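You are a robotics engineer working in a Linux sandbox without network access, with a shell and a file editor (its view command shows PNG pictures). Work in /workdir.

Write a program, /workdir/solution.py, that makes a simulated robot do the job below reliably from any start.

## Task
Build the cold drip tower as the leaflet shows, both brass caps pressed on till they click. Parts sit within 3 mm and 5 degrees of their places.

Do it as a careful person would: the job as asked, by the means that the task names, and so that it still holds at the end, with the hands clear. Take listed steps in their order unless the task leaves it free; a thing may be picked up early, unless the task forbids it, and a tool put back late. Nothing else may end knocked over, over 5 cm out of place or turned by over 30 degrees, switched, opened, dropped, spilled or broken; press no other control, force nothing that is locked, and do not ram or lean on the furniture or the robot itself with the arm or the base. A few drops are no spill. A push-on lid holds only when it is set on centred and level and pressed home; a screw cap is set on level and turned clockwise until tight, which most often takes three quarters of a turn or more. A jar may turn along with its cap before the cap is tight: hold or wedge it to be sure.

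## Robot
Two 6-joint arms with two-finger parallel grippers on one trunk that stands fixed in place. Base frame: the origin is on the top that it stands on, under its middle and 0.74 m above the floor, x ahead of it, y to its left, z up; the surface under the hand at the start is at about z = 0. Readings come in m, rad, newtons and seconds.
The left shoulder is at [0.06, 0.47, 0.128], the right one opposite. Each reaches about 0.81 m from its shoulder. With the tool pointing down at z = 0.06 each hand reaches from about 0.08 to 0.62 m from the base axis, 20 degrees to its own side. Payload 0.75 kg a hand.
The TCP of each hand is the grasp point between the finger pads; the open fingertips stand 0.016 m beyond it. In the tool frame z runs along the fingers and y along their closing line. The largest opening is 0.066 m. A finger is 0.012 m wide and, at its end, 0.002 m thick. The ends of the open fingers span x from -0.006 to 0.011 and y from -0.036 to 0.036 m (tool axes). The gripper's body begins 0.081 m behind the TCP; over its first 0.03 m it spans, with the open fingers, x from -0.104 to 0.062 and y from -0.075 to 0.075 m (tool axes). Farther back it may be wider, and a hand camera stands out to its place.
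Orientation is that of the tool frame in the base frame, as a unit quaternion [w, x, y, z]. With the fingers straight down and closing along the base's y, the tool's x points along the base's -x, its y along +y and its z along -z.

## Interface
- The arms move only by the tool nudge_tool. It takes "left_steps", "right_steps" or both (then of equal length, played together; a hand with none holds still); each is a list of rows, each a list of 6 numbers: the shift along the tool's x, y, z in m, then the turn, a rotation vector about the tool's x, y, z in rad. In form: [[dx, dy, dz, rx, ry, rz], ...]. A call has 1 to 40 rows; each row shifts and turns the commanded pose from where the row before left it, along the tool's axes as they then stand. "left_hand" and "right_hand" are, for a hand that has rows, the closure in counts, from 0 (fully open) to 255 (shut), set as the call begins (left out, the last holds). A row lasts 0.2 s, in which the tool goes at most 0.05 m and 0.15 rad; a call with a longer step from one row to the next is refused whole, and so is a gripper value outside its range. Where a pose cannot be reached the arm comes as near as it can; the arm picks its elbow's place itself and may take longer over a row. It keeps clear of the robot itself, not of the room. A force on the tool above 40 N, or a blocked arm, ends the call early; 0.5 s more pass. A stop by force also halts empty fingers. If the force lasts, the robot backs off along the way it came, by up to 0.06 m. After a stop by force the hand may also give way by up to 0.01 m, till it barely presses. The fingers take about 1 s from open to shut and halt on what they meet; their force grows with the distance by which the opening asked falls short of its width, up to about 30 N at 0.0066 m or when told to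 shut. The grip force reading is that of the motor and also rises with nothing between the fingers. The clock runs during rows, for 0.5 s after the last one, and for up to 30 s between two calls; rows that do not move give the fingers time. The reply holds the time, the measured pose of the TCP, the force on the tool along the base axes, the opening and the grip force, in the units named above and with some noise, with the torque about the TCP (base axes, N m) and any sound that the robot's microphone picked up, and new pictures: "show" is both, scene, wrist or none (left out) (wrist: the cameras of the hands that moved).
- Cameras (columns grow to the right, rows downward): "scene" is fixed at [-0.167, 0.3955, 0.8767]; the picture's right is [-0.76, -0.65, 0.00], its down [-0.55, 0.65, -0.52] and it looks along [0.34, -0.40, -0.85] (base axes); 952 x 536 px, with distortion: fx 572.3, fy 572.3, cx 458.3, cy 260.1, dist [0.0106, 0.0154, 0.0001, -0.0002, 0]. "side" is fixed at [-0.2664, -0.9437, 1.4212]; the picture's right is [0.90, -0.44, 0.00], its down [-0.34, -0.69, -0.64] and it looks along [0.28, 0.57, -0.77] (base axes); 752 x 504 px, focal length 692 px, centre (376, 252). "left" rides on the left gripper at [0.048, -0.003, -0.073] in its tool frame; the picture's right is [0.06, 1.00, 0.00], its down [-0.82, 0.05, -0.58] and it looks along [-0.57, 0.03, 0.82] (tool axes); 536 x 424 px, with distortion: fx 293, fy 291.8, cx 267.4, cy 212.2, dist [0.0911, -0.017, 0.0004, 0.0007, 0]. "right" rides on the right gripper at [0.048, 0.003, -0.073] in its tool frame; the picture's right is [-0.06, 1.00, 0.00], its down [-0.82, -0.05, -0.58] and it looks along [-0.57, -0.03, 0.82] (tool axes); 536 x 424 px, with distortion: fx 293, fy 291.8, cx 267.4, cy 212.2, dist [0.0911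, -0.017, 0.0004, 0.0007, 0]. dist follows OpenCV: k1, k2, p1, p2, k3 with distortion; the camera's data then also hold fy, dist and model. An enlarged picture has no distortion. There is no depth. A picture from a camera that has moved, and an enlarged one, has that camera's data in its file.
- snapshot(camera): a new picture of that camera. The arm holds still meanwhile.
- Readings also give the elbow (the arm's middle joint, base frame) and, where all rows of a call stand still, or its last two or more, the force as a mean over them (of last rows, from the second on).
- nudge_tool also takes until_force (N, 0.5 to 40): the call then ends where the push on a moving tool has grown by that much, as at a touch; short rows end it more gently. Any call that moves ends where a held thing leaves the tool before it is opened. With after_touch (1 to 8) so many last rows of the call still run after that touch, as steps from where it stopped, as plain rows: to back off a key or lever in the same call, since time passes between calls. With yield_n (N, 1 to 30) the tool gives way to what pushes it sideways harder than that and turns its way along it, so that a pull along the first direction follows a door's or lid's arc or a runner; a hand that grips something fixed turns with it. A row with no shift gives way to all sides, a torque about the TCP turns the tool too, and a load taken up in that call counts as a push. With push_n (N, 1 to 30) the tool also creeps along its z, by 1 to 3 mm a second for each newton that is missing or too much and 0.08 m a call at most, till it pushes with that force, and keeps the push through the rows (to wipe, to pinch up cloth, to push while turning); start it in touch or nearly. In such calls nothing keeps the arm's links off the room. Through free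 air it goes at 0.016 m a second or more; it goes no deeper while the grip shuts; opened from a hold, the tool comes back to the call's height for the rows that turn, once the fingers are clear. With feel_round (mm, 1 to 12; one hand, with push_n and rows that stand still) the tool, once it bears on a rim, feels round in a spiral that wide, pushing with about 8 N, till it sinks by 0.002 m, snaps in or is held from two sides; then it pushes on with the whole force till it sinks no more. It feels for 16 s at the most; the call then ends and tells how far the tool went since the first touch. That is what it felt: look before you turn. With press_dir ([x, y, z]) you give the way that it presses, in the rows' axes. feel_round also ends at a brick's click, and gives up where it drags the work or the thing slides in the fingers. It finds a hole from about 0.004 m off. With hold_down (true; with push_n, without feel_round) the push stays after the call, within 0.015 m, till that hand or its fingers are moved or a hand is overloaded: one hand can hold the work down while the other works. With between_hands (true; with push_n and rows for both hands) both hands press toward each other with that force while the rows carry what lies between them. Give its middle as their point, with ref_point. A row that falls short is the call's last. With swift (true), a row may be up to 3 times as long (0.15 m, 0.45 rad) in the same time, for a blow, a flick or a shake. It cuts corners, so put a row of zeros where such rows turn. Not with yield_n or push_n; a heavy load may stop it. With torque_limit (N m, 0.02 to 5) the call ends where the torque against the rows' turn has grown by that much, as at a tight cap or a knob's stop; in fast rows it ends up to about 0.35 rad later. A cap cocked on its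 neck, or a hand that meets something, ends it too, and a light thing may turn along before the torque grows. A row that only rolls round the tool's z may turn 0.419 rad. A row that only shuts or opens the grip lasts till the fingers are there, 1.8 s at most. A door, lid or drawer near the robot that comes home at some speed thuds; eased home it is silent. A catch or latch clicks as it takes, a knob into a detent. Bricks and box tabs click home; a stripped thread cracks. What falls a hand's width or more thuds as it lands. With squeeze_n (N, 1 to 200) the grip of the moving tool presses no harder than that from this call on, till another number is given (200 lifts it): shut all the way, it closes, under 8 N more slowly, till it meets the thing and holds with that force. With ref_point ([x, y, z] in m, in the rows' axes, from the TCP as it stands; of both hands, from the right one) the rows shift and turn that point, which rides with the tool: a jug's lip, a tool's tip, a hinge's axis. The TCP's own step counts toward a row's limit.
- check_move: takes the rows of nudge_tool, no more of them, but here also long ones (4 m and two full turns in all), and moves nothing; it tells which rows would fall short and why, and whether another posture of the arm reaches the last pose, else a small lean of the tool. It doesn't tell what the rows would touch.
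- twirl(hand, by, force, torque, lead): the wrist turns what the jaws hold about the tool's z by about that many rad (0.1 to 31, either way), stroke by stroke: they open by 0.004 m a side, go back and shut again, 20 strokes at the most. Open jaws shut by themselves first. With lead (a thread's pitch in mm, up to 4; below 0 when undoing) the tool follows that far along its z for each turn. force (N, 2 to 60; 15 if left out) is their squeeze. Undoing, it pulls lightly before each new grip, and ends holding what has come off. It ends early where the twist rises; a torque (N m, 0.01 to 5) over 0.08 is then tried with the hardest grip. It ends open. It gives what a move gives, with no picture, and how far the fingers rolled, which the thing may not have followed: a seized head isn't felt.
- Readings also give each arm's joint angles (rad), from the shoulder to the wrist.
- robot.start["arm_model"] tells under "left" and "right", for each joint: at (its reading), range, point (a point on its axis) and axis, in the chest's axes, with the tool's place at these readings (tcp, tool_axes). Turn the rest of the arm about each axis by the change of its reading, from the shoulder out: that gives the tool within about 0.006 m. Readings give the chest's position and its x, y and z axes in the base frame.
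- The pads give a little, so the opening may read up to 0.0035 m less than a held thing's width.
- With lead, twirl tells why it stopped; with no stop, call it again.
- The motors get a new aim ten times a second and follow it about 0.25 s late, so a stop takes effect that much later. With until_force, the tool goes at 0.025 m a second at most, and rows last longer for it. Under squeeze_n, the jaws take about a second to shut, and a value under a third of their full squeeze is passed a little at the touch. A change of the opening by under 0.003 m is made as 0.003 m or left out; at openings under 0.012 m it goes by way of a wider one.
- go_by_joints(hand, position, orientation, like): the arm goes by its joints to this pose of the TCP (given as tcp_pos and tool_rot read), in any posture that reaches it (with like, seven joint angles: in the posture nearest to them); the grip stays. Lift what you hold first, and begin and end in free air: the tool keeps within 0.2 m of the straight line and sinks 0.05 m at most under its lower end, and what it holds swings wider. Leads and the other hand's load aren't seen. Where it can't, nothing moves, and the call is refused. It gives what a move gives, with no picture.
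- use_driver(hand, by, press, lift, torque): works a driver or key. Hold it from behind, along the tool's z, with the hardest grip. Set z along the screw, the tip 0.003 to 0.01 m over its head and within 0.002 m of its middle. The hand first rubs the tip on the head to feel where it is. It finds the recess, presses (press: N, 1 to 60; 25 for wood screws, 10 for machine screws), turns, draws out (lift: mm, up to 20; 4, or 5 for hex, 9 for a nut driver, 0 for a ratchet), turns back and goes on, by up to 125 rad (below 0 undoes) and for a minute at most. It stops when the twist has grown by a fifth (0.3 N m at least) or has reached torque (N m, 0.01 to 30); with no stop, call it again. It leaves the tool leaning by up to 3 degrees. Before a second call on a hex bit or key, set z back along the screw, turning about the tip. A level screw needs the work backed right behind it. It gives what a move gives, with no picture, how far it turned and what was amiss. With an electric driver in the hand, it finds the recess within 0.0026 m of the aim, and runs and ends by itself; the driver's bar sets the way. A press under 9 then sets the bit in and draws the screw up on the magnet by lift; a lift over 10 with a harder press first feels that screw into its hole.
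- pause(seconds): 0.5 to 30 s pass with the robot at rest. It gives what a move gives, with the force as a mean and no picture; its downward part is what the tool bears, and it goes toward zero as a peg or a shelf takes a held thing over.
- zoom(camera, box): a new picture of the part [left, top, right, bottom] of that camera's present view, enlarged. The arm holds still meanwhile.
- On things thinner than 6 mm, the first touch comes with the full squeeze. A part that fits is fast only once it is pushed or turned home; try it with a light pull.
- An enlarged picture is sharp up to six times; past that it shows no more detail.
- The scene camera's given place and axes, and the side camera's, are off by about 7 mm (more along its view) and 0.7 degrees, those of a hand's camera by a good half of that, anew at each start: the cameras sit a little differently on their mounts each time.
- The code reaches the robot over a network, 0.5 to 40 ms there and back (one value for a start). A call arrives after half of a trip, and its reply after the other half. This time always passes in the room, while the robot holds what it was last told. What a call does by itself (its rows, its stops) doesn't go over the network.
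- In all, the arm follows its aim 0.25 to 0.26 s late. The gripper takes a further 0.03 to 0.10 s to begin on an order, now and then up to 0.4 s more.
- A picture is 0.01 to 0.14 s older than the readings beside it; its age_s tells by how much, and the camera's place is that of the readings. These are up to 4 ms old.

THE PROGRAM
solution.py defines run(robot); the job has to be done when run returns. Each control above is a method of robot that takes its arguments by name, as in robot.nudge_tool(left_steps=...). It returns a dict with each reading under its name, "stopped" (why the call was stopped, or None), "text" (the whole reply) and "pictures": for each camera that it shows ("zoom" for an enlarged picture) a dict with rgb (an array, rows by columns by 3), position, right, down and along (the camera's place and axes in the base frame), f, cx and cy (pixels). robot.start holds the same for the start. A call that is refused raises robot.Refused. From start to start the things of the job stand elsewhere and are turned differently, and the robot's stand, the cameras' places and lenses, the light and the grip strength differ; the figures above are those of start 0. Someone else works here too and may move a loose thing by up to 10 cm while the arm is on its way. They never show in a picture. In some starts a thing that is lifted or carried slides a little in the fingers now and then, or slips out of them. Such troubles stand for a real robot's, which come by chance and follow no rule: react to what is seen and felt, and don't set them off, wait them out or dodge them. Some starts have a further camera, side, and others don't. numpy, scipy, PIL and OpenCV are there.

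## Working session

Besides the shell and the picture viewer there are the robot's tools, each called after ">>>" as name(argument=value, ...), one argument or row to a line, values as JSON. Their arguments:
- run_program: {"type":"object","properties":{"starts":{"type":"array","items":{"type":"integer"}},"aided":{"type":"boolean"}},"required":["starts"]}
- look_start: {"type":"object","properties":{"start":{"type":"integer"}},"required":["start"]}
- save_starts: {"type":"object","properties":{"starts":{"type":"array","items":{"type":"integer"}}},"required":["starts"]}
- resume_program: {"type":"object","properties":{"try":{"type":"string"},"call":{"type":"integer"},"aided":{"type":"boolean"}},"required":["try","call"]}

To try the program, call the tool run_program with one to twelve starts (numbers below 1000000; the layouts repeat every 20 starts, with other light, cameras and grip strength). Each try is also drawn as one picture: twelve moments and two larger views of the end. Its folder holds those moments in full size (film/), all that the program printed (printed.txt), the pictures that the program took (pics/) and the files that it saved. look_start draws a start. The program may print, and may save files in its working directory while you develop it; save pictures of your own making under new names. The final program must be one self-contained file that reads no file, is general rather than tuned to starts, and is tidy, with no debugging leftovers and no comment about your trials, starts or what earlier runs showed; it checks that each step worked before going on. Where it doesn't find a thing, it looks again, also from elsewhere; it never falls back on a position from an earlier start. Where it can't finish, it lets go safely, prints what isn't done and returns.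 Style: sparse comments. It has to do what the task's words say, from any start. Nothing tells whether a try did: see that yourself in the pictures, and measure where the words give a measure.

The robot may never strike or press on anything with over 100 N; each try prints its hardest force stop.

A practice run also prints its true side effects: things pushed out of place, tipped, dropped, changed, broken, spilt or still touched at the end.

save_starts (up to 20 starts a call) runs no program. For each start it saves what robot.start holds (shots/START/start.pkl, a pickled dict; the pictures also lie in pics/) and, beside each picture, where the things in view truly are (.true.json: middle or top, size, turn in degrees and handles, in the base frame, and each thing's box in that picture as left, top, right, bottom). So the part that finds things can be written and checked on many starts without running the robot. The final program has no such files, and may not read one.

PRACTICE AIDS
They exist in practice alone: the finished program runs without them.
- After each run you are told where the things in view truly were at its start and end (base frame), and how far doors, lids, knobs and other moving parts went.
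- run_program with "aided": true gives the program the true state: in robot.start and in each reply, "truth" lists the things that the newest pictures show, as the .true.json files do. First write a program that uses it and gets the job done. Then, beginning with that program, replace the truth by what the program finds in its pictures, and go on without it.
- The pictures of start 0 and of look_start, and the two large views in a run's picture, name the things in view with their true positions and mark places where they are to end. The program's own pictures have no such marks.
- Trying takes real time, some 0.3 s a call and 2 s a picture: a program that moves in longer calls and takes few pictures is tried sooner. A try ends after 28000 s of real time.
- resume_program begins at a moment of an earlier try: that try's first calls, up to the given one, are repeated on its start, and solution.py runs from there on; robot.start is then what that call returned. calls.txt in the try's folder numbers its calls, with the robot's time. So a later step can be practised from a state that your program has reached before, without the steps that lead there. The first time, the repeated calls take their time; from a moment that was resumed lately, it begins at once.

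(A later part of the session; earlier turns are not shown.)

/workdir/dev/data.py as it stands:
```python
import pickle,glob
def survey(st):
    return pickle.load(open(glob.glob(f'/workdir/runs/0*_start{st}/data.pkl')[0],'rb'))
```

```bash
cd /workdir/dev; cat m4.py m5.py
```

```text
# Planning

# Width, heights of the fingertips on the part, and how far behind the tips it is held, in mm
GRIPS = {
    'carafe': (56, (20, 28), 9), 'chamber': (48, (24, 34), 9), 'glass': (58, (30, 40), 9),
    'white lid': (46, (5,), 4), 'black lid': (48, (6.3,), 4), 'blue lid': (58, (6.3,), 4),
    'dark post': (22, (52, 66), 8), 'pale post': (22, (40, 52), 8), 'deck': (56, (2,), 4),
    'plunger': (8, (43.5,), 5), 'needle': (13, (68,), 5), 'cap': (20, (4,), 6),
}
TILTS = np.array([-1.9, -1.6, -1.3, -0.9, -0.5, -0.25, 0, 0.25, 0.5, 0.7, 0.9, 1.05, 1.2, 1.35, 1.6, 1.9])
LOWEST = np.array([-1.1, -1.75, 0.3, -2.9, 0.25, -2.9])
HIGHEST = np.array([1.31, 1.17, 2.9, 2.9, 1.9, 2.9])
BACK, RISE = 70 * MM, 40 * MM
FIXTURES = [(Shape().turned([(110, 0), (110, 25), (78, 25), (78, 190)]), pose(shoulder(side) * [1, 1, 0]))
            for side in (-1, 1)]
FIXTURES += [(Shape().turned([(65, 0), (65, 90)]), pose()),
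             (Shape().turned([(42, 0), (42, 700)]), pose(R=about(1, -0.2)))]


def grips(kind):
    """Poses of the tool on a part, each with a cost."""
    _, heights, depth = GRIPS[kind]
    tilt, height, shift = grid(TILTS, heights, (0, -14, 14, -26, 26) if kind == 'deck' else (0,)).T
    pad = np.c_[3.5 + 3 * np.sin(tilt), 0 * tilt, np.full(len(tilt), 16 - depth)] * MM
    G = pointing(np.outer(shift * MM, [1, 0, 0]), 0, tilt) @ pose(-pad)
    tips = apply(G, finger(0, 1, [0])[0])[..., 2].min(1)
    return shifted(G, np.outer(height * MM - tips, UP)), 0.8 * (tilt - 0.5) ** 2 + abs(shift) / 25


def spins(thing, T):
    """The poses in which the thing looks just as it does in T."""
    if thing.shape.slabs:
        return T @ pose(R=about(2, np.array([0, np.pi])))
    return T @ pose(R=about(2, np.arctan2(T[2, 1], T[2, 0]) + np.arange(24) * np.pi / 12))


def gaping(kind):
    return min(GRIPS[kind][0] * MM + 16 * MM, OPEN)


def backed(T, distances):
    return T[..., None, :, :] @ pose(-np.outer(distances, UP))


def raised(T, heights):
    return pose(np.outer(heights, UP)) @ T[..., None, :, :]


def strain(q):
    """Cost of postures near the limits or with a twisted forearm; infinite beyond them."""
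    edge = np.minimum(q - LOWEST, HIGHEST - q)
    cost = (np.maximum(0, 1 - edge / [0.1, 0.1, 0.45, 0.3, 0.4, 0.3]) ** 2).sum(-1)
    return np.where((edge >= 0).all(-1), 1.5 * cost + 0.12 * q[..., 3] ** 2 + 0.04 * q[..., 5] ** 2, np.inf)


class Planner(World):
    floor = 0

    def balls(self, hand, q, opening, load=None):
        """Balls that cover the arm, the fingers and a load, given as a thing and its pose in the hand."""
        frames, back = self.chain(hand, q)[0], np.array([0, 5, 11, 19, 29, 41, 54, 68, 82]) * MM
        cuts = np.concatenate([finger(opening, sign, back) for sign in (1, -1)])
        local = np.concatenate([cuts, (cuts[:, :1] + cuts[:, 3:]) / 2], 1).reshape(-1, 3)
        radii = np.repeat(np.tile(0.1 * back, 2), 5)
        if load:
            skin = load[0].shape.skin
            skin = apply(load[1], skin[np.linspace(0, len(skin) - 1, min(len(skin), 90)).astype(int)])
            local, radii = np.r_[local, skin], np.r_[radii, np.full(len(skin), 2 * MM)]
        middles, sizes = arm_balls(frames)
        return np.concatenate([apply(frames[-1], local), middles], -2), np.r_[radii, sizes + 4 * MM]

    def room(self, middles, radii, skip=None, others=None):
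        """Free space round each ball, up to 40 mm; others are the balls of the other arm."""
        points, radii = middles.reshape(-1, 3), np.broadcast_to(radii, middles.shape[:-1]).ravel()
        d = np.minimum(np.minimum(points[:, 2] - self.floor, 0.66 - points[:, 0]) - radii, 0.04)
        solids = [(t.shape, self.where(t)) for t in self.things if t.parent not in SIDE and t is not skip]
        for shape, T in solids + FIXTURES:
            middle = apply(T, shape.middle)
            near = np.flatnonzero((points[:, 2] - radii < apply(T, shape.skin)[:, 2].max() + 0.04)
                                  & (abs(points[:, 1] - middle[1]) < shape.bulk + 0.09))
            d[near] = np.minimum(d[near], shape.distance(apply(inv(T), points[near])) - radii[near])
        if others is not None:
            for middle, radius in zip(*others):
                d = np.minimum(d, norm(points - middle, axis=1) - radii - radius - 15 * MM)
        return d.reshape(middles.shape[:-1])

    def toll(self, hand, T, opening, load=None, skip=None, others=None):
        """Cost of each series of tool poses; infinite where the arm cannot follow it freely."""
        q = self.solve(hand, T)
        cost = strain(q).max(-1)
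        cost[~(abs(np.diff(q, axis=-2)).max((-1, -2), initial=0) < 0.7)] = np.inf
        good = np.isfinite(cost)
        if good.any():
            d = self.room(*self.balls(hand, q[good], opening, load), skip, others).min(-2)
            tight = np.maximum(0, 1 - d / (14 * MM)) ** 2
            cost[good] += np.where(d.min(-1) > -0.6 * MM, 0.08 * tight.sum(-1) + 2 * tight[:, -24:].max(-1), np.inf)
        return cost

    def pick_toll(self, hand, thing, T):
        toll = self.toll(hand, backed(T, [0, BACK / 4, BACK / 2, BACK]), gaping(thing.kind), skip=thing)
        good = np.isfinite(toll)
        toll[good] += self.toll(hand, raised(T[good], [RISE / 2, RISE, 1.5 * RISE]), GRIPS[thing.kind][0] * MM, skip=thing)
        return toll / 2 + 3 * T[..., 2, 1] ** 2

    def place_toll(self, hand, thing, T, entry):
        width = GRIPS[thing.kind][0] * MM
        toll = self.toll(hand, raised(T, np.linspace(0, entry + RISE, 4)), width, skip=thing)
        good = np.isfinite(toll)
        toll[good] += self.toll(hand, backed(T[good], [0, BACK / 3, BACK]), min(width + 12 * MM, OPEN), skip=thing)
        return toll / 2

    def grasp(self, thing, start, end, entry=0):
        """The cheapest way to take the thing in one pose and set it down in another: cost, hand and grip."""
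        G, extra = grips(thing.kind)
        picks, options = spins(thing, start)[:, None] @ G, []
        for hand in SIDE:
            pick = self.pick_toll(hand, thing, picks)
            cost = extra + pick.min(0)
            good = np.isfinite(cost)
            cost[good] += self.place_toll(hand, thing, spins(thing, end)[:, None] @ G[good], entry).min(0)
            best = cost.argmin()
            options.append((cost[best], hand, inv(start) @ picks[pick[:, best].argmin(), best]))
        return min(options, key=lambda option: option[0])

    def stopover(self, thing, seat, entry):
        """A free place from which the thing can go to its seat, after the way to put it there."""
        ways = [T for T in rests(thing.shape) if abs(T[2, 2] - 0.5 * (thing.kind != 'needle')) < 0.6]
        options = []
        for _ in range(1500):
            level, T = self.rng.choice([0, 10 * MM]), ways[self.rng.integers(len(ways)) * self.rng.integers(2)]
            T = shifted(T, [self.rng.uniform(0.12, 0.42), self.rng.normal(0, 0.15), level - 5 * MM])
            skin = apply(T, thing.shape.skin)
            if (self.room(skin + UP * 25 * MM, 0, thing).min() > 20 * MM
                    and self.room(skin * [1, 1, 0] + UP * (level + 2 * MM), 0, thing).max() < 3 * MM):
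                cost, hand, G = self.grasp(thing, self.where(thing), T)
                cost += self.grasp(thing, T, seat, entry)[0] if np.isfinite(cost) else 0
                options.append((cost + 1 - T[2, 2], hand, G, T))
            if len(options) > 120 or np.isfinite([option[0] for option in options]).sum() > 5:
                break
        return min(options, key=lambda option: option[0], default=(np.inf,))

    def lookout(self, hand, target, worker):
        """Joint angles from which this hand's camera watches the target; worker holds the other arm's balls."""
        heading, tilt, reach = grid(np.arange(24) * np.pi / 12, (0.1, 0.35, 0.6, 0.85), (0.17, 0.22, 0.28, 0.35)).T
        camera = mount(SIDE[hand])
        T = pointing(target, heading, tilt) @ pose(-apply(camera, np.outer(reach, [0, -0.25, 0.97])))
        eye = (T @ camera)[:, :3, 3]
        ray = (eye - target) / reach[:, None]
        cost = self.toll(hand, T[:, None], OPEN, others=worker[:2])
        line = target + ray[:, None] * np.linspace(0.045, 0.16, 9)[:, None]
        blocked = np.maximum(0, 1 - self.room(line, 0, others=(worker[0], worker[1] - 15 * MM)).min(1) / 0.022)
        across = ray[:, :2] @ worker[2][:2] / norm(ray[:, :2], axis=1) / norm(worker[2][:2])
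        cost += 3 * blocked + 2.5 * (across + 0.35) ** 2 + 10 * reach + 4 * (ray[:, 2] - 0.55) ** 2
        return self.solve(hand, T[cost.argmin()]) if np.isfinite(cost.min()) else None

    def route(self, hand, start, goal, opening, load, others):
        """A free way through joint space, as a list of postures, or None."""
        def clear(q):
            return self.room(*self.balls(hand, q, opening, load), others=others)

        ends = np.array([start, goal])
        lifts = self.solve(hand, raised(self.tool(hand, ends), [0.04, 0.09, 0.16])).reshape(-1, 6)
        mixed = start + (goal - start) * self.rng.uniform(size=(40, 1)) + self.rng.normal(0, 0.25, (40, 6))
        mixed[:, 1] -= self.rng.uniform(0, 0.7, 40)
        nodes = np.r_[lifts, [rest_posture(hand)], mixed]
        nodes = nodes[np.isfinite(strain(nodes))]
        nodes = np.r_[ends, nodes[clear(nodes).min(-1) > 0.022]]
        spots, given = self.balls(hand, nodes, opening)[0][:, ::12], clear(ends)
        lengths = norm(spots[:, None] - spots, axis=-1).max(-1) + 0.08 * norm(nodes[:, None] - nodes, axis=-1) + 0.03
        passed = set()
        for _ in range(150):
            before, way = dijkstra(lengths, indices=1, return_predecessors=True)[1], [0]
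            if before[0] < 0:
                return None
            while way[-1] != 1:
                way.append(before[way[-1]])
            for a, b in zip(way, way[1:]):
                if (a, b) not in passed:
                    t = np.linspace(0, 1, int(lengths[a, b] / 0.015) + 2)[:, None]
                    need = np.full((len(t), given.shape[1]), 0.02)
                    for end, along in ((a, t), (b, 1 - t)):
                        need = np.minimum(need, given[end] - 3 * MM + 0.15 * along * lengths[a, b]) if end < 2 else need
                    if (clear(nodes[a] + t * (nodes[b] - nodes[a])) < need).any():
                        lengths[a, b] = lengths[b, a] = 0
                        break
                    passed.add((a, b))
            else:
                return nodes[way]
        return None


def rest_posture(hand):
    side = SIDE[hand]
    return inverse(side, pointing([0.26, -0.33 * side, 0.26], 0.6 * side, 0.1))


# Moving and looking

class Trouble(Exception):
    pass


class Arm:
    """An arm's readings and its commanded joint angles, which lead them by sag and friction."""

    def __init__(self, hand):
        self.hand, self.side = hand, SIDE[hand]
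        self.q = self.aim = self.opening = self.load = None
        self.way, self.bias = np.zeros(6), np.zeros((2, 6))

    def lag(self, q, way):
        r = norm((links(self.side, q)[4][:3, 3] - shoulder(self.side))[:2])
        sag = np.array([0, -0.055 * r, -0.005, 0, -0.002, 0])
        friction = np.array([0.002, 0.006 + 0.03 * r, 0.009, 0.002, 0.004, 0.003])
        return sag + way * friction + (1 + way) / 2 * self.bias[0] + (1 - way) / 2 * self.bias[1]

    def aims(self, path):
        result, last = [], self.q
        for q in path:
            moving = abs(q - last) > [0.0005, 0.0008, 0.0008, 0.002, 0.002, 0.004]
            self.way, last = np.where(moving, np.sign(q - last), self.way), np.where(moving, q, last)
            result.append(q + self.lag(q, self.way))
        return result

    def learn(self, goal):
        self.bias += np.array([self.way >= 0, self.way <= 0]) * 0.5 * np.clip(goal - self.q, -0.015, 0.015)

    def rows(self, aims):
        """Rows that lead through these aims, none of them too long."""
        poses = forward(self.side, np.array([self.aim] + list(aims)))
        self.aim, rows = aims[-1], []
        for row in untwist(inv(poses[:-1]) @ poses[1:]):
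            n = int(max(norm(row[:3]) / 0.048, norm(row[3:]) / 0.145)) + 1
            parts = twist(np.outer(np.arange(n + 1) / n, row))
            rows += untwist(inv(parts[:-1]) @ parts[1:]).tolist()
        return rows


def eased(count):
    t = np.arange(1, count + 1)[:, None] / count
    return t - 0.4 * np.sin(2 * np.pi * t) / (2 * np.pi)


def swing(side, nodes):
    """Postures, a row apart, that lead through the nodes."""
    path = []
    for a, b in zip(nodes, nodes[1:]):
        poses = forward(side, np.linspace(a, b, 11))
        steps = untwist(inv(poses[:-1]) @ poses[1:])
        count = 10 * max(norm(steps[:, :3], axis=1).max() / 0.03, norm(steps[:, 3:], axis=1).max() / 0.1)
        path += list(a + (b - a) * eased(int(count) + 1))
    return path


def other(hand):
    return 'left' if hand == 'right' else 'right'


def jaws(hand, opening):
    if opening is None:
        return {}
    return {hand + '_hand': int(np.interp(opening / MM, [0, 10, 19, 35, 50, 66], [255, 220, 180, 120, 60, 0]))}


class Rig(Planner):
    def __init__(self, robot):
        super().__init__()
        self.robot, self.arms, self.clicked = robot, {hand: Arm(hand) for hand in SIDE}, False
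        self.read(robot.start)
        for hand in SIDE:
            self.relax(hand)

    def read(self, reply):
        self.reply = reply
        for hand, arm in self.arms.items():
            q = read_joints(hand, reply)
            keep = 1 if arm.q is None else np.exp(-norm(q - arm.q) / 0.5)
            self.loosen(hand, LOCAL * (1 - keep ** 2), keep)
            arm.q, arm.opening = q, reply[hand + '_width']

    def relax(self, hand):
        """Makes the command agree with where the arm is."""
        arm = self.arms[hand]
        arm.aim, arm.way, T = arm.q, np.zeros(6), forward(arm.side, arm.q)
        turn = np.roll(Rotation.from_matrix(T[:3, :3]).as_quat(), 1)
        self.read(self.robot.go_by_joints(hand=hand, position=T[:3, 3].tolist(), orientation=turn.tolist(),
                                          like=list(self.reply[hand + '_joint angles'])))

    def send(self, rows, rest=1, **options):
        """Plays the rows of one or both hands; raises Trouble if they are cut short."""
        count = max(len(r) for r in rows.values()) + rest
        rows = {hand: r + [[0.0] * 6] * (count - len(r)) for hand, r in rows.items()}
        for k in range(0, count, 40):
            self.read(self.robot.nudge_tool(**{hand + '_steps': r[k:k + 40] for hand, r in rows.items()}, **options))
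            self.clicked |= re.search('heard:.*(snap|click)', self.reply['text']) is not None
            if self.reply['stopped'] or 'out of reach' in self.reply['text']:
                why = self.reply['stopped'] or 'out of reach'
                for hand in rows:
                    self.relax(hand)
                raise Trouble(f'the move was cut short: {why}')

    def follow(self, paths, learn=True, **options):
        self.send({hand: self.arms[hand].rows(self.arms[hand].aims(path)) for hand, path in paths.items()}, **options)
        for hand in paths if learn else ():
            self.arms[hand].learn(paths[hand][-1])

    def tcp(self, hand):
        return self.tool(hand, self.arms[hand].q)

    def glide(self, hand, T, stride=8 * MM, **options):
        """Moves the tool along a straight line."""
        start = self.tcp(hand)
        move = untwist(inv(start) @ T)
        count = int(max(norm(move[:3]) / stride, norm(move[3:]) / 0.05)) + 1
        path = self.solve(hand, start @ twist(eased(count) * move))
        if not (abs(np.diff(np.r_[[self.arms[hand].q], path], axis=0)) < 0.5).all():
            raise Trouble('a straight move is out of reach')
        self.follow({hand: path}, **options)

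    def bulk(self, hand, q=None):
        """The balls of an arm that the other one has to avoid."""
        arm = self.arms[hand]
        middles, radii = self.balls(hand, arm.q if q is None else q, arm.opening, self.cargo(hand))
        keep = (radii > 0.01) | (np.arange(len(radii)) % 7 == 0)
        return middles[..., keep, :].reshape(-1, 3), np.resize(np.maximum(radii[keep], 0.01), middles[..., keep, 0].size)

    def cargo(self, hand):
        load = self.arms[hand].load
        return load and (load, self.where(load))

    def travel(self, hand, goals, opening=None, oust=True):
        """Moves to the first of these postures; the other arm makes way for all of them if it has to."""
        arm, mate, goals = self.arms[hand], other(hand), np.reshape(goals, (-1, 6))
        for k in range(6):
            (middles, radii), (places, sizes) = self.bulk(hand, goals), self.bulk(mate)
            if oust and (k == 2 or (norm(middles[:, None] - places, axis=-1) - radii[:, None] - sizes).min() < 8 * MM):
                self.travel(mate, rest_posture(mate), oust=False)
                oust = False
            nodes = self.route(hand, arm.q, goals[0], opening or arm.opening, self.cargo(hand), self.bulk(mate))
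            if nodes is not None:
                return self.follow({hand: swing(arm.side, nodes)}, **jaws(hand, opening))
        raise Trouble(f'the {hand} arm finds no free way')

    def grip(self, hand, opening):
        self.send({hand: []}, rest=2 if opening else 5, **jaws(hand, opening))

    def snap(self, hands, keys=None):
        stance = {hand: Stance(arm.q, arm.opening, keys[hand] if keys else hand) for hand, arm in self.arms.items()}
        return [View(hand, self.robot.snapshot(camera=hand)['pictures'][hand], stance) for hand in hands]

    def look(self, hands, doubts=()):
        """Takes pictures and updates all that is known. Doubts are things and how far they may have moved."""
        views = self.snap(hands)
        for view in views:
            self.cover(view)
        for thing in self.things:
            if thing.kind in GRIPS:
                self.loosen(thing, spread(0.15, 0.3) if thing.parent in SIDE else spread(0.04, [0.03, 0.03, 0]))
        steady = [t for t in self.things if t not in dict(doubts)]
        self.shake(self.sights(views, steady, 8), self.P, tries=60)
        if doubts:
            self.fit(views, steady, STAGES[:2])
        for thing, cov in doubts:
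            self.recheck(thing, views, cov)
        P, self.seen = self.fit(views, self.things)
        self.accept(P)
        return views

    def recheck(self, thing, views, cov):
        """Searches round a thing's place and takes a clearly better one."""
        sights = self.sights(views, [thing])
        for sight in sights:
            sight.A = np.eye(6)
        here = search(sights, spread(0.4, 0.4), self.rng, tries=40)[1]
        move, rating = search(sights, cov, self.rng, tries=300, rounds=6)
        if rating > 1.12 * here + 0.015:
            self.set(thing, thing.origin @ twist(self.x[self.span[thing]]) @ twist(move), cov / 4, thing.parent)

    def support(self, thing):
        """The share of the thing's outline that the last pictures bore out; None if it was not in view."""
        sights = [s for s in self.seen if s.thing is thing]
        return np.average([s.support for s in sights], weights=[len(s.X) for s in sights]) if sights else None
```

```bash
cd /workdir/dev; cat m6.py; cat lib.py; cat t40.py
```

```text
# Keeping track of the parts

PARTS = ['deck', 'deck', 'blue lid', 'white lid', 'black lid', 'dark post', 'dark post', 'glass', 'chamber',
         'plunger', 'needle', 'pale post', 'pale post', 'cap', 'cap', 'carafe']
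# Place, heading and tilt of the left tool; the right one mirrors them
SURVEY = [(0.37, 0.13, 0.27, 1.5, -0.2), (0.2, 0.4, 0.2, -0.2, -0.1), (0.17, 0.31, 0.25, -1.3, -0.1),
          (0.26, 0.17, 0.22, -1.4, -0.1), (0.26, 0.16, 0.2, -1.1, 0.4), (0.39, 0.19, 0.26, -1.8, -0.1),
          (0.41, 0.15, 0.25, -2.9, -0.2), (0.3, 0.32, 0.22, -1.9, 0.4), (0.33, 0.3, 0.26, -1.7, -0.1),
          (0.38, 0.47, 0.27, -1.9, -0.1), (0.36, 0.49, 0.21, -1.6, 0.0)]


def survey_posture(hand, x, y, z, heading, tilt):
    side = SIDE[hand]
    return inverse(side, pointing([x, -side * y - 0.02 * (side > 0), z], -side * heading, tilt))


def upright(T):
    """The pose turned upright about its origin, by the least angle."""
    turn = np.cross(T[:3, 2], UP)
    return pose(T[:3, 3], rot(turn / (norm(turn) + 1e-12) * np.arctan2(norm(turn), T[2, 2])) @ T[:3, :3])


def lean(T):
    return np.degrees(np.arccos(np.clip(T[2, 2], -1, 1)))


def jiggle(thing, shift, turn):
    return spread(shift, [turn, turn, turn * bool(thing.shape.slabs)])


class Scout(Rig):
    def survey(self, lower):
        """Calibrates the arms and finds the things; tells whether the base and the boards were seen."""
        World.__init__(self)
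        views = []
        for k, station in enumerate(np.subtract(SURVEY, [0, 0, lower, 0, 0])):
            self.follow({h: swing(arm.side, [arm.q, survey_posture(h, *station)]) for h, arm in self.arms.items()})
            for hand in SIDE:
                self.put((hand, k), LOCAL)
            views += self.snap(SIDE, {hand: (hand, k) for hand in SIDE})
        for hand in SIDE:
            self.calibrate(hand, [view for view in views if view.hand == hand])
        self.base, boards = Thing('base'), [Thing('board'), Thing('board')]
        if not self.register(self.base, views):
            return False
        voxels = self.voxels(views)
        for board in boards:
            if not self.find(board, views, voxels):
                return False
            T = upright(self.where(board))
            self.set(board, shifted(T, -UP * T[2, 3]), spread([3, 3, 0], [0, 0, 1]))
        right, left = sorted((self.where(board)[:3, 3] for board in boards), key=lambda p: p[1])
        leaflet = Thing('leaflet')
        self.set(leaflet, pose((left + right) / 2 + [0.232, 0.005, 0.133], about(1, -np.pi / 3)),
                 spread([8, 10, 8], [0.5, 2, 0.5]))
        self.shake(self.sights(views, [leaflet]), self.P, tries=400)
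        self.set(Thing('ring'), pose(right + [0.029, 0.04, 0.01]), spread([3, 3, 0], 0))
        self.accept(self.fit(views, self.things)[0])
        self.gather(views, voxels)
        for key in itertools.product(SIDE, range(len(SURVEY))):
            self.drop(key)
        return True

    def missing(self):
        kinds = list(PARTS)
        for thing in self.things:
            if thing.kind in kinds:
                kinds.remove(thing.kind)
        return kinds

    def loose(self, kinds=GRIPS):
        return [thing for thing in self.things if thing.parent is None and thing.kind in kinds]

    def present(self, thing):
        support = self.support(thing)
        return support is None or support > (0.17 if thing.shape.clear else 0.3)

    def gather(self, views, voxels):
        """Finds the missing parts in these views."""
        found = [thing for thing in map(Thing, self.missing()) if self.find(thing, views, voxels)]
        self.accept(self.fit(views, self.things)[0])
        for thing in found:
            self.settle(thing)

    def rescan(self, first):
        """Looks over the table from new places, keeping high, and finds anew what is not where it was."""
        views, self.floor = [], 0.125
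        try:
            for hand in (first, other(first)):
                for station in SURVEY:
                    varied = station + self.rng.normal(0, [0.015, 0.015, 0, 0.1, 0.05], (12, 5))
                    varied[:, 2] += np.linspace(0, 0.12, 12)
                    q = np.array([survey_posture(hand, *row) for row in varied])
                    q = q[np.isfinite(strain(q))]
                    for goal in q[self.room(*self.balls(hand, q, OPEN)).min(-1) > 25 * MM][:1]:
                        self.travel(hand, goal, OPEN)
                        views += self.look([hand])
                self.seen = self.fit(views, self.things)[1]
                if not self.present(self.base):
                    self.relocate(views)
                for thing in self.loose():
                    if not self.present(thing):
                        self.forget(thing)
                self.gather(views, self.voxels(views))
                if not self.missing():
                    break
        finally:
            self.floor = 0

    def relocate(self, views):
        before = self.where(self.base)
        T = self.where(self.base) if self.register(self.base, views) else before
        self.set(self.base, max(spins(self.base, T), key=lambda S: S[:3, 0] @ before[:3, 0]), spread([2, 2, 0], [0, 0, 1]))

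    def pin_down(self, thing, T, shift, turn):
        """Takes it as measured that the thing has this pose on its parent; the spreads are in the parent's axes."""
        i, A = self.span[thing], adjoint(pose(R=T[:3, :3].T))
        gain = self.P[:, i] @ np.linalg.inv(self.P[np.ix_(i, i)] + A @ spread(shift, turn) @ A.T)
        self.x = self.x + gain @ (untwist(inv(thing.origin) @ T) - self.x[i])
        self.accept(self.P - gain @ self.P[i])

    def settle(self, thing):
        """A thing that seems to rest on the table or a board does so exactly."""
        T = self.where(thing)
        T = upright(T) if lean(T) < 3 else T
        low = apply(T, thing.shape.skin)[:, 2].min()
        floor = 10 * MM * (low > 5 * MM)
        if abs(low - floor) < 3 * MM:
            self.pin_down(thing, shifted(T, UP * (floor - low)), [99, 99, 0.2], [0.3, 0.3, 99] if lean(T) < 3 else 99)
import os,glob
os.environ['OMP_NUM_THREADS']='1';os.environ['OPENBLAS_NUM_THREADS']='1'
import pickle,time,sys
_src=''.join(open(f).read() for f in sorted(glob.glob('/workdir/dev/m[0-9].py')))+open('/workdir/dev/dbg.py').read()
open('/workdir/dev/_all.py','w').write(_src) if not os.path.exists('/workdir/dev/_all.py') or open('/workdir/dev/_all.py').read()!=_src else None
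from _all import *
import data
cv2.setNumThreads(1)
from lib import *
import _all, types
sys.modules['live']=_all
def loadlook(run,n):
    x,P,span,things,vs=pickle.load(open(f'/workdir/runs/{run}/l{n:03d}.pkl','rb'))
    B=World(); B.x,B.prior,B.P,B.span,B.things=x,x.copy(),P,span,things
    for t in things: t.shape=SHAPES[t.kind]
    views=[]
    for h,png,f,c,stance,_ in vs:
        v=View(h,dict(rgb=cv2.imdecode(png,1),f=f,cx=c[0],cy=c[1]),stance)
        v.whole=cv2.erode((v.rgb.sum(-1)>0).astype(np.uint8),np.ones((9,9),np.uint8))>0
        B.cover(v); views.append(v)
    return B,views
def crop(B,v,thing,pad=10,size=800,things=None,dots=True,X=None):
    s=B.sights([v],[thing],least=1)
    if not s: return np.zeros((size,size,3),np.uint8)
    u=s[0].u
    if X is not None: u=v.project(apply(inv(s[0].camera)@s[0].pose,np.array(X)))
    lo=u.min(0)-pad; hi=u.max(0)+pad; c=(lo+hi)/2; w=(hi-lo).max(); k=size/w
    M=np.array([[k,0,size/2-k*c[0]],[0,k,size/2-k*c[1]]])
    im=cv2.warpAffine(v.rgb[:,:,::-1],M,(size,size),flags=cv2.INTER_CUBIC)
    im=(255*(im/255.)**0.7).astype(np.uint8)
    if dots:
      for q in B.sights([v],things or [thing],least=1):
        for p in q.u@M[:,:2].T+M[:,2]: cv2.circle(im,(int(p[0]*8),int(p[1]*8)),8,(0,255,0),-1,cv2.LINE_AA,3)
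    return im
if __name__=='__main__':
    ims=[]
    for n in (5,30):
        B,vs=loadlook('012_start27',n)
        ims+=[crop(B,vs[1],B.things[0])]
    mosaic(ims,2)
```

```bash
cd /workdir; ls start0/pics; ls v | head -50; ls runs/014_start42; ls runs/014_start42/film; cat runs/014_start42/printed.txt | head -60; cat dev/dbg.py; nproc
```

```text
000_left.json
000_left.png
000_right.json
000_right.png
000_scene.json
000_scene.png
000_side.json
000_side.png
a.png
b.png
b004_start3.png
b004_start7.png
f0.png
f1.png
f10.png
f11.png
f12.png
f13.png
f14.png
f15.png
f16.png
f17.png
f18.png
f19.png
f2.png
f20.png
f21.png
f22.png
f23.png
f24.png
f25.png
f26.png
f27.png
f28.png
f29.png
f3.png
f30.png
f31.png
f32.png
f33.png
f34.png
f35.png
f36.png
f37.png
f38.png
f39.png
f4.png
f40.png
f41.png
f42.png
f43.png
f44.png
f45.png
f46.png
f47.png
f48.png
f49.png
f5.png
__pycache__
calls.txt
film
film.png
l001.jpg
l001.pkl
l002.jpg
l002.pkl
l003.jpg
l003.pkl
l004.jpg
l004.pkl
l005.jpg
l005.pkl
l006.jpg
l006.pkl
l007.jpg
l007.pkl
l008.jpg
l008.pkl
l009.jpg
l009.pkl
l010.jpg
l010.pkl
l011.jpg
l011.pkl
l012.jpg
l012.pkl
l013.jpg
l013.pkl
l014.jpg
l014.pkl
l015.jpg
l015.pkl
l016.jpg
l016.pkl
l017.jpg
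l017.pkl
l018.jpg
l018.pkl
l019.jpg
l019.pkl
l020.jpg
l020.pkl
l021.jpg
l021.pkl
l022.jpg
l022.pkl
l023.jpg
l023.pkl
l024.jpg
l024.pkl
l025.jpg
l025.pkl
l026.jpg
l026.pkl
l027.jpg
l027.pkl
l028.jpg
l028.pkl
l029.jpg
l029.pkl
l030.jpg
l030.pkl
l031.jpg
l031.pkl
l032.jpg
l032.pkl
l033.jpg
l033.pkl
l034.jpg
l034.pkl
l035.jpg
l035.pkl
l036.jpg
l036.pkl
l037.jpg
l037.pkl
l038.jpg
l038.pkl
l039.jpg
l039.pkl
l040.jpg
l040.pkl
l041.jpg
l041.pkl
l042.jpg
l042.pkl
l043.jpg
l043.pkl
l044.jpg
l044.pkl
l045.jpg
l045.pkl
l046.jpg
l046.pkl
l047.jpg
l047.pkl
l048.jpg
l048.pkl
l049.jpg
l049.pkl
l050.jpg
l050.pkl
l051.jpg
l051.pkl
l052.jpg
l052.pkl
l053.jpg
l053.pkl
l054.jpg
l054.pkl
l055.jpg
l055.pkl
l056.jpg
l056.pkl
l057.jpg
l057.pkl
l058.jpg
l058.pkl
l059.jpg
l059.pkl
l060.jpg
l060.pkl
l061.jpg
l061.pkl
l062.jpg
l062.pkl
l063.jpg
l063.pkl
l064.jpg
l064.pkl
l065.jpg
l065.pkl
l066.jpg
l066.pkl
l067.jpg
l067.pkl
l068.jpg
l068.pkl
l069.jpg
l069.pkl
l070.jpg
l070.pkl
l071.jpg
l071.pkl
l072.jpg
l072.pkl
l073.jpg
l073.pkl
l074.jpg
l074.pkl
l075.jpg
l075.pkl
l076.jpg
l076.pkl
l077.jpg
l077.pkl
l078.jpg
l078.pkl
l079.jpg
l079.pkl
l080.jpg
l080.pkl
l081.jpg
l081.pkl
l082.jpg
l082.pkl
l083.jpg
l083.pkl
live.py
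log.txt
pics
printed.txt
solution.py
state0.pkl
state1.pkl
state10.pkl
state11.pkl
state12.pkl
state13.pkl
state14.pkl
state15.pkl
state2.pkl
state3.pkl
state4.pkl
state5.pkl
state6.pkl
state7.pkl
state8.pkl
state9.pkl
00_0s.png
01_28s.png
02_81s.png
03_106s.png
04_139s.png
05_175s.png
06_224s.png
07_279s.png
08_349s.png
09_435s.png
10_551s.png
11_658s.png
NAME={'drip tower base':'base','long dark post':'dark post','short pale post':'pale post','wooden deck':'deck','glass carafe':'carafe','white carafe lid':'white lid','amber coffee chamber':'chamber','filter plunger':'plunger','black chamber lid':'black lid','blue water glass':'glass','drip needle':'needle','blue lid':'blue lid','brass cap':'cap'}
np.set_printoptions(linewidth=200,suppress=True,precision=2)
def truth_pose(t): return pose(np.r_[t['centre'][:2],t['foot_top_z'][0]],about(2,np.radians(t['yaw'])))
def draw(B,view,scale=1.5,things=None):
    im=cv2.resize(np.ascontiguousarray(view.rgb[:,:,::-1]),None,fx=scale,fy=scale,interpolation=cv2.INTER_CUBIC)
    im=(255*(im/255.)**0.75).astype(np.uint8)
    for s in B.sights([view],things or B.things,least=1):
        for p in (s.u+.5)*scale-.5: cv2.circle(im,(int(round(p[0]*8)),int(round(p[1]*8))),5,(0,255,0),-1,cv2.LINE_AA,3)
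    return im
def mosaic(ims,n,name='a'):
    ims=[cv2.resize(i,ims[0].shape[1::-1]) if i.shape!=ims[0].shape else i for i in ims]; ims=ims+[ims[0]*0]*(-len(ims)%n)
    cv2.imwrite(f'/workdir/v/{name}.png',np.vstack([np.hstack(ims[k:k+n]) for k in range(0,len(ims),n)]))
def survey_views(B,D):
    views=[]
    for k,r in enumerate(D):
        stance={h:Stance(read_joints(h,r),r[h+'_width'],(h,k)) for h in SIDE}
        for h in SIDE: B.put((h,k),LOCAL); views.append(View(h,r['pictures'][h],stance))
    return views
2
```

View /workdir/start0/pics/000_scene.png

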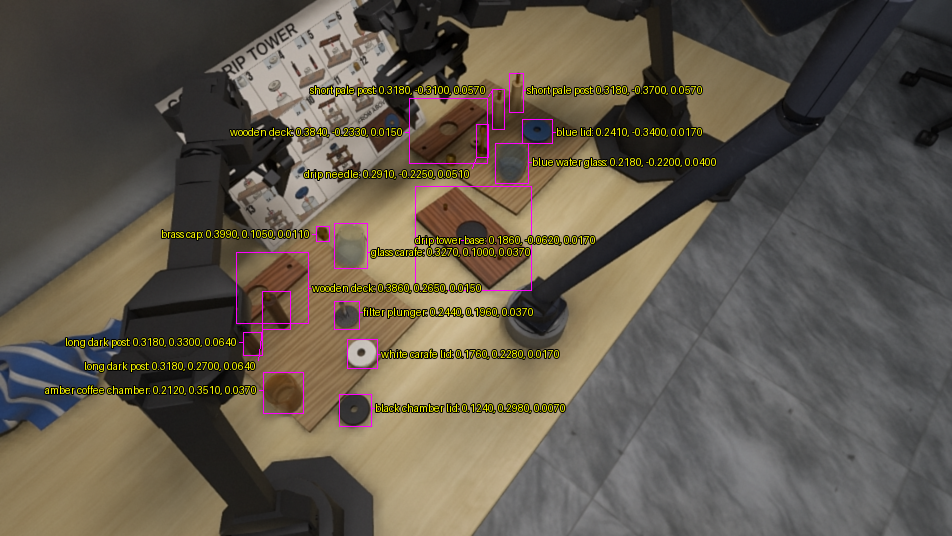

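```bash
cd /workdir; ls v | grep -v '^f[0-9]'; ls; ls runs/002_start7 runs/002_start7/pics | head -70; ls -la dev | head -100
```

```text
a.png
b.png
b004_start3.png
b004_start7.png
m0.png
m12.png
m16.png
m4.png
m8.png
z004_start3.png
z004_start7.png
dev
pics
runs
shots
solution.py
start0
v
runs/002_start7:
calls.txt
film
film.png
pics
printed.txt
solution.py

runs/002_start7/pics:
000_left.json
000_left.png
000_right.json
000_right.png
000_scene.json
000_scene.png
000_side.json
000_side.png
003_scene.json
003_scene.png
004_zoom.json
004_zoom.png
005_zoom.json
005_zoom.png
006_zoom.json
006_zoom.png
007_zoom.json
007_zoom.png
008_zoom.json
008_zoom.png
010_right.json
010_right.png
011_zoom.json
011_zoom.png
total 5068
drwxr-xr-x 2 agent agent    4096 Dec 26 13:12 .
drwxr-xr-x 8 agent agent    4096 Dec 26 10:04 ..
-rw-r--r-- 1 agent agent   80898 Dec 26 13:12 _all.py
-rw-r--r-- 1 agent agent     612 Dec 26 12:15 build.py
-rw-r--r-- 1 agent agent 4655467 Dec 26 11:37 colours.pkl
-rw-r--r-- 1 agent agent     123 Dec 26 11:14 data.py
-rw-r--r-- 1 agent agent    1411 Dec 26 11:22 dbg.py
-rw-r--r-- 1 agent agent    1917 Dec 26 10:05 e1.py
-rw-r--r-- 1 agent agent    1917 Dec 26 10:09 e2.py
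-rw-r--r-- 1 agent agent    1438 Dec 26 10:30 e3.py
-rw-r--r-- 1 agent agent    2068 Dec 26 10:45 e4.py
-rw-r--r-- 1 agent agent    3462 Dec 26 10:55 e5.py
-rw-r--r-- 1 agent agent    2590 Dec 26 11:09 e5b.py
-rw-r--r-- 1 agent agent    1775 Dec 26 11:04 e6.py
-rw-r--r-- 1 agent agent    4373 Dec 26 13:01 hooks.py
-rw-r--r-- 1 agent agent    2339 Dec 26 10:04 kin.py
-rw-r--r-- 1 agent agent     426 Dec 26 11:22 lib.py
-rw-r--r-- 1 agent agent   83890 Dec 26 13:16 live.py
-rw-r--r-- 1 agent agent    4502 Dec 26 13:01 m1.py
-rw-r--r-- 1 agent agent   27045 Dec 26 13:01 m2.py
-rw-r--r-- 1 agent agent    8570 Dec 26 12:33 m3.py
-rw-r--r-- 1 agent agent   10623 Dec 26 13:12 m4.py
-rw-r--r-- 1 agent agent    8623 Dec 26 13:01 m5.py
-rw-r--r-- 1 agent agent    6107 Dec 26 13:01 m6.py
-rw-r--r-- 1 agent agent   14017 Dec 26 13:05 m7.py
-rw-r--r-- 1 agent agent   12120 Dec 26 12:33 old_m6.txt
-rw-r--r-- 1 agent agent     957 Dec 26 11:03 plot.py
-rw-r--r-- 1 agent agent     466 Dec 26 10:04 t1.py
-rw-r--r-- 1 agent agent    3515 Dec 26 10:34 t10.py
-rw-r--r-- 1 agent agent     760 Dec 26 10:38 t11.py
-rw-r--r-- 1 agent agent    1529 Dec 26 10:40 t12.py
-rw-r--r-- 1 agent agent     528 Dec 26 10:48 t13.py
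-rw-r--r-- 1 agent agent    2128 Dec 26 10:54 t14.py
-rw-r--r-- 1 agent agent     616 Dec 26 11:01 t15.py
-rw-r--r-- 1 agent agent    1000 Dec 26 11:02 t16.py
-rw-r--r-- 1 agent agent     575 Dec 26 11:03 t17.py
-rw-r--r-- 1 agent agent     481 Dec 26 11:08 t18.py
-rw-r--r-- 1 agent agent     317 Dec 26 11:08 t19.py
-rw-r--r-- 1 agent agent     750 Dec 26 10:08 t2.py
-rw-r--r-- 1 agent agent     642 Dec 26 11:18 t20.py
-rw-r--r-- 1 agent agent    3118 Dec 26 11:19 t21.py
-rw-r--r-- 1 agent agent     932 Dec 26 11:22 t22.py
-rw-r--r-- 1 agent agent     190 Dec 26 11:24 t23.py
-rw-r--r-- 1 agent agent    1085 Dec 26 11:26 t24.py
-rw-r--r-- 1 agent agent    1534 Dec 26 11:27 t25.py
-rw-r--r-- 1 agent agent     942 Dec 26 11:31 t26.py
-rw-r--r-- 1 agent agent    1696 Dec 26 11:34 t27.py
-rw-r--r-- 1 agent agent     246 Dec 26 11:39 t28.py
-rw-r--r-- 1 agent agent     652 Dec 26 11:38 t29.py
-rw-r--r-- 1 agent agent     844 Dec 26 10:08 t3.py
-rw-r--r-- 1 agent agent     299 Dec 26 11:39 t30.py
-rw-r--r-- 1 agent agent    2166 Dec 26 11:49 t31.py
-rw-r--r-- 1 agent agent    1106 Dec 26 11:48 t32.py
-rw-r--r-- 1 agent agent     329 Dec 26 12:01 t33.py
-rw-r--r-- 1 agent agent    1238 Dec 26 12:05 t34.py
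-rw-r--r-- 1 agent agent    1189 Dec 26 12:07 t35.py
-rw-r--r-- 1 agent agent    2094 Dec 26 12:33 t36.py
-rw-r--r-- 1 agent agent     351 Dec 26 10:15 t4.py
-rw-r--r-- 1 agent agent    1399 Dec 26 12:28 t40.py
-rw-r--r-- 1 agent agent     794 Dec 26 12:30 t41.py
-rw-r--r-- 1 agent agent    1059 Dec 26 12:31 t42.py
-rw-r--r-- 1 agent agent     345 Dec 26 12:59 t43.py
-rw-r--r-- 1 agent agent    1919 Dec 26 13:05 t44.py
-rw-r--r-- 1 agent agent    1070 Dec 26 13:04 t45.py
-rw-r--r-- 1 agent agent     842 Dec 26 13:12 t46.py
-rw-r--r-- 1 agent agent    1096 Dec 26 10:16 t5.py
-rw-r--r-- 1 agent agent    3222 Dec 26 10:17 t6.py
-rw-r--r-- 1 agent agent    2511 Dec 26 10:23 t7.py
-rw-r--r-- 1 agent agent     819 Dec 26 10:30 t8.py
-rw-r--r-- 1 agent agent     650 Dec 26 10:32 t9.py
-rw-r--r-- 1 agent agent    7523 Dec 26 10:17 vis0.py
```

```bash
cd /workdir; cat runs/002_start7/calls.txt | cut -c1-200; python3 -c "
import cv2,glob
for f in sorted(glob.glob('runs/002_start7/pics/*zoom.png')): print(f,cv2.imread(f).shape)
"; ls runs/003_start3/pics | head -80 | tr '\n' ' '; ls pics | head
```

```text
1 2.0 s nudge_tool
2 4.3 s nudge_tool
3 4.3 s snapshot
4 4.4 s zoom
5 4.4 s zoom
6 4.4 s zoom
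7 4.5 s zoom
8 4.5 s zoom
9 7.7 s nudge_tool
10 7.7 s snapshot
11 7.7 s zoom
runs/002_start7/pics/004_zoom.png (537, 952, 3)
runs/002_start7/pics/005_zoom.png (537, 952, 3)
runs/002_start7/pics/006_zoom.png (537, 952, 3)
runs/002_start7/pics/007_zoom.png (537, 952, 3)
runs/002_start7/pics/008_zoom.png (537, 952, 3)
runs/002_start7/pics/011_zoom.png (421, 536, 3)
000_left.json 000_left.png 000_right.json 000_right.png 000_scene.json 000_scene.png 000_side.json 000_side.png 002_scene.json 002_scene.png 
```

View /workdir/runs/002_start7/pics/011_zoom.png

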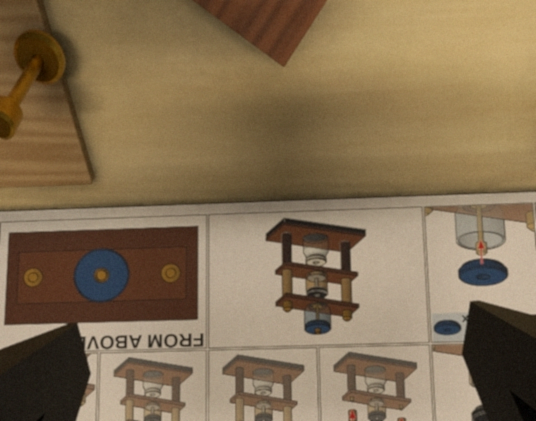

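```bash
cd /workdir; python3 -c "
import cv2,glob,numpy as np
ims=[cv2.imread(f'runs/002_start7/pics/00{k}_zoom.png') for k in (5,6,7,8)]
im=np.vstack([np.hstack(ims[:2]),np.hstack(ims[2:])])
cv2.imwrite('v/a.png',(255*(im/255.)**0.7).astype(np.uint8))
"
```

```text
(no output)
```

View /workdir/v/a.png

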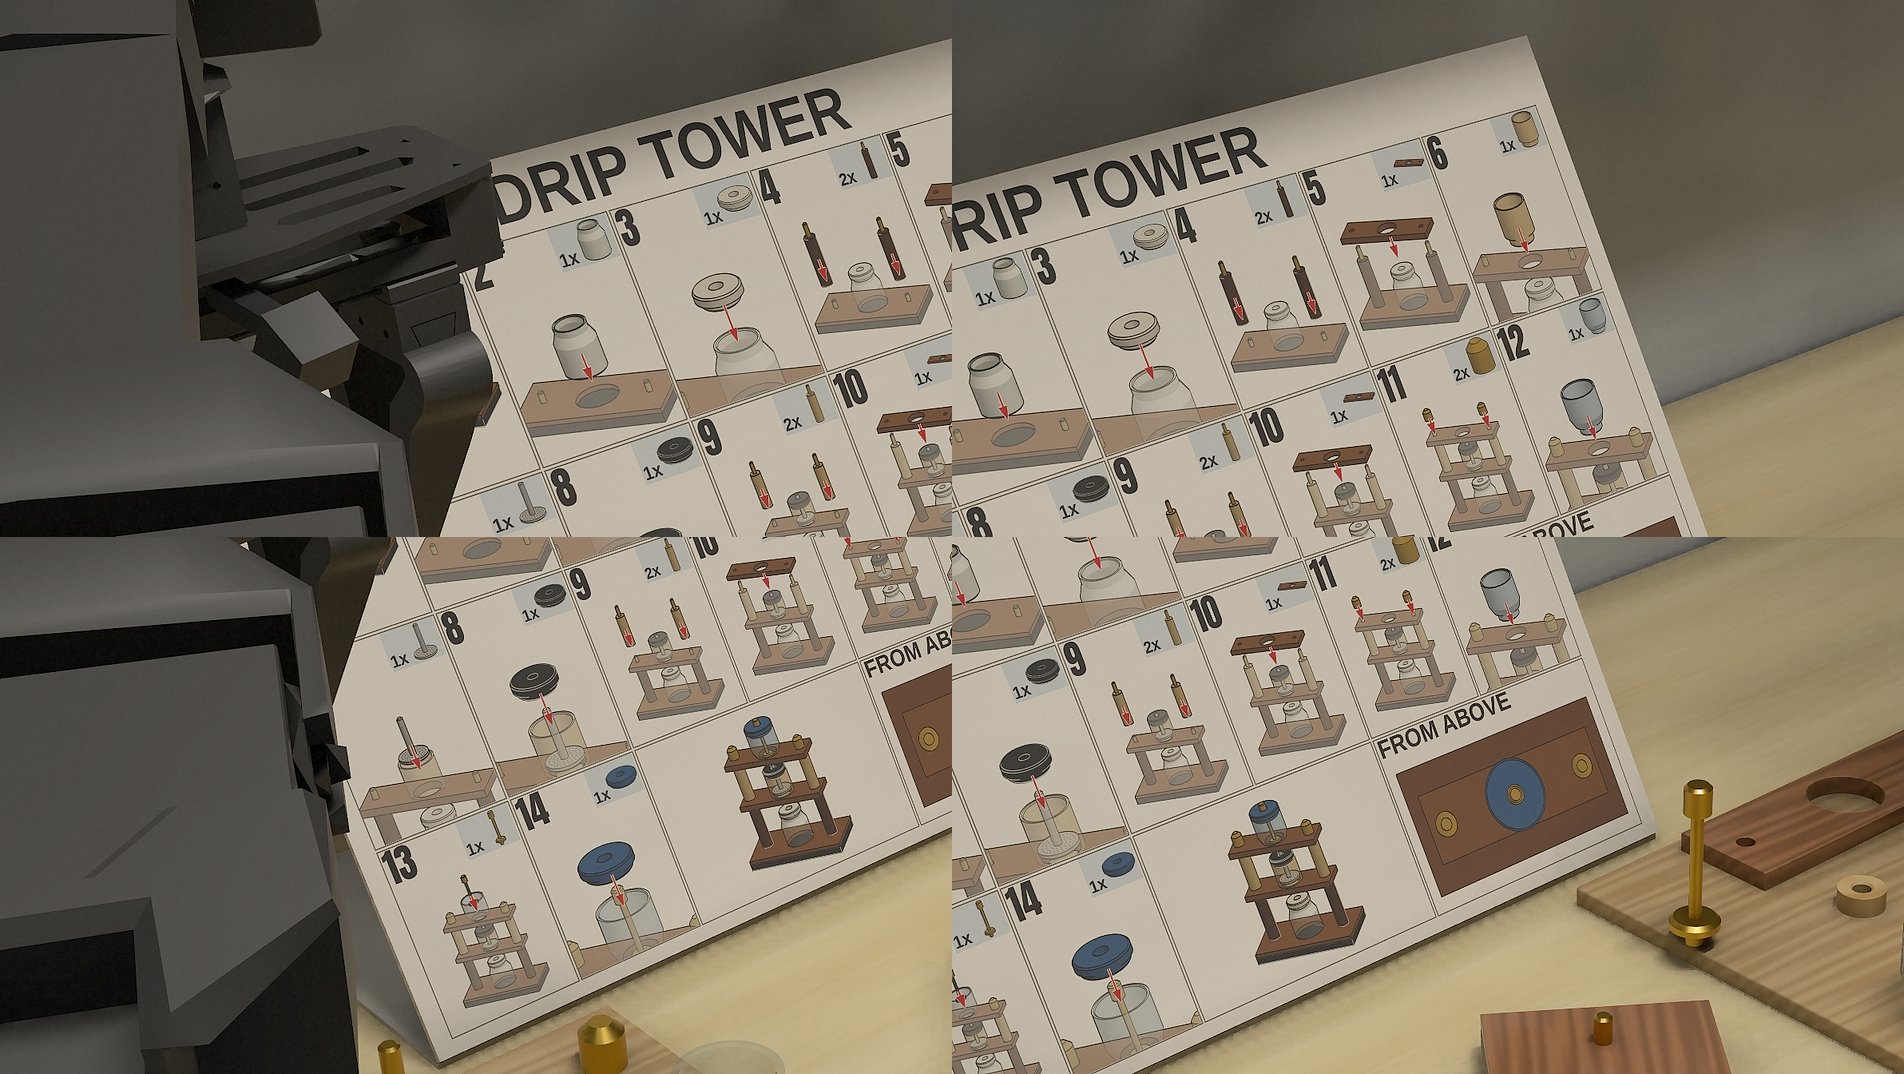

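```bash
cd /workdir/runs/014_start57; sed -n '/FILL 4/,$p' log.txt | cut -c1-260 | head -70; python3 -c "
import cv2,numpy as np
ims=[cv2.imread(f'l{k:03d}.jpg') for k in (21,22,23,24)]
print([i.shape for i in ims])
im=np.vstack([np.hstack(ims[:2]),ims[2],ims[3]])
cv2.imwrite('/workdir/v/a.png',im)"
```

```text
FILL 4 deck call 126 cpu 52
 take right deck at [438.6 -302.8 9.8] lean 0 tilt 0.70
  look 21 c128 t194  r:deck0.50
  look 22 c130 t196  r:deck0.38
  gripped width 55.4 force 24.6 inhand [10.6 -0.0 20.0] ax [-36.9 0.0 -43.8]
  look 23 c140 t217  inhand [12.3 0.0 14.7] ax [-34.1 -0.3 -46.0] off [6.6 0.3 62.4] [3.5 0.8] l:deck0.49 r:deck0.46
   steer [37.0]  -> [-0.0 -0.2 32.1] [-0.2 0.2] F [5.4 6.8 0.4]
   steer [28.0]  -> [0.6 -0.9 26.0] [-0.2 0.4] F [6.0 5.9 0.8]
  look 24 c144 t221  inhand [12.1 0.0 14.9] ax [-34.1 -0.3 -46.0] off [0.4 -0.8 25.9] [-0.2 0.4] l:deck0.36 r:deck0.45 r:darkpo0.07
   steer [19.9]  -> [1.4 0.2 19.1] [-0.2 0.1] F [-0.8 -1.6 0.8]
   steer [9.1]  -> [-0.4 1.1 11.3] [0.2 -0.3] F [0.8 0.8 7.6]
   steer [1.3]  -> [-1.9 2.5 11.4] [0.8 -1.4] F [3.6 1.0 17.7]
   stir [7.9] [0.8] -> [0.4 1.3 11.0] [-0.2 -0.4] F [-4.4 -5.3 4.1]
   stir [7.5] [1.2] -> [1.7 -0.1 10.9] [-0.2 -0.4] F [3.7 4.8 1.0]
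  look 25 c151 t231  inhand [15.0 0.6 11.9] ax [-41.5 -0.0 -39.5] off [5.5 -0.5 11.6] [-10.0 -0.5] l:deck0.33 l:darkpo0.25 r:deck0.30 r:darkpo0.16
   stir [8.1] [1.6] -> [0.5 -0.4 10.4] [0.3 -0.3] F [-3.7 -3.0 2.9]
   stir [6.9] [2.0] -> [0.9 -0.6 10.4] [-0.2 -0.6] F [-4.0 -4.0 4.3]
   stir [6.9] [2.4] -> [-0.2 0.4 10.5] [0.4 -0.6] F [4.1 5.7 1.6]
   stir [7.0] [2.8] -> [1.7 0.1 10.5] [-0.2 -0.4] F [3.7 4.5 1.8]
  TROUBLE the deck does not go in
  look 26 c158 t247  inhand [14.7 0.9 9.4] ax [-47.5 -0.8 -32.0] off [6.8 0.1 79.2] [-9.7 0.5] r:deck0.55
Traceback (most recent call last):
  File "/workdir/runs/014_start57/live.py", line 1600, in fill
    self.insert(hand, slot)
    ~~~~~~~~~~~^^^^^^^^^^^^
  File "/workdir/runs/014_start57/live.py", line 1566, in insert
    raise Trouble(f'the {slot.kind} does not go in')
live.Trouble: the deck does not go in

During handling of the above exception, another exception occurred:

Traceback (most recent call last):
  File "/workdir/runs/014_start57/live.py", line 1698, in run
    if slot.thing is None: job.fill(slot)
                           ~~~~~~~~^^^^^^
  File "/workdir/runs/014_start57/live.py", line 1654, in g
    r=f(self,*a,**k)
  File "/workdir/runs/014_start57/live.py", line 1606, in fill
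    self.recover(hand)
    ~~~~~~~~~~~~^^^^^^
  File "/workdir/runs/014_start57/live.py", line 1615, in recover
    self.set_down(hand, self.home)
    ~~~~~~~~~~~~~^^^^^^^^^^^^^^^^^
  File "/workdir/runs/014_start57/live.py", line 1462, in set_down
    T, q = self.posture(hand, shifted(goal, UP * 2 * MM), 0)
           ~~~~~~~~~~~~^^^^^^^^^^^^^^^^^^^^^^^^^^^^^^^^^^^^^
  File "/workdir/runs/014_start57/live.py", line 1455, in posture
    raise Trouble(f'no way to set down the {thing.kind}')
live.Trouble: no way to set down the deck

[(636, 804, 3), (636, 804, 3), (636, 1608, 3), (636, 1608, 3)]
```

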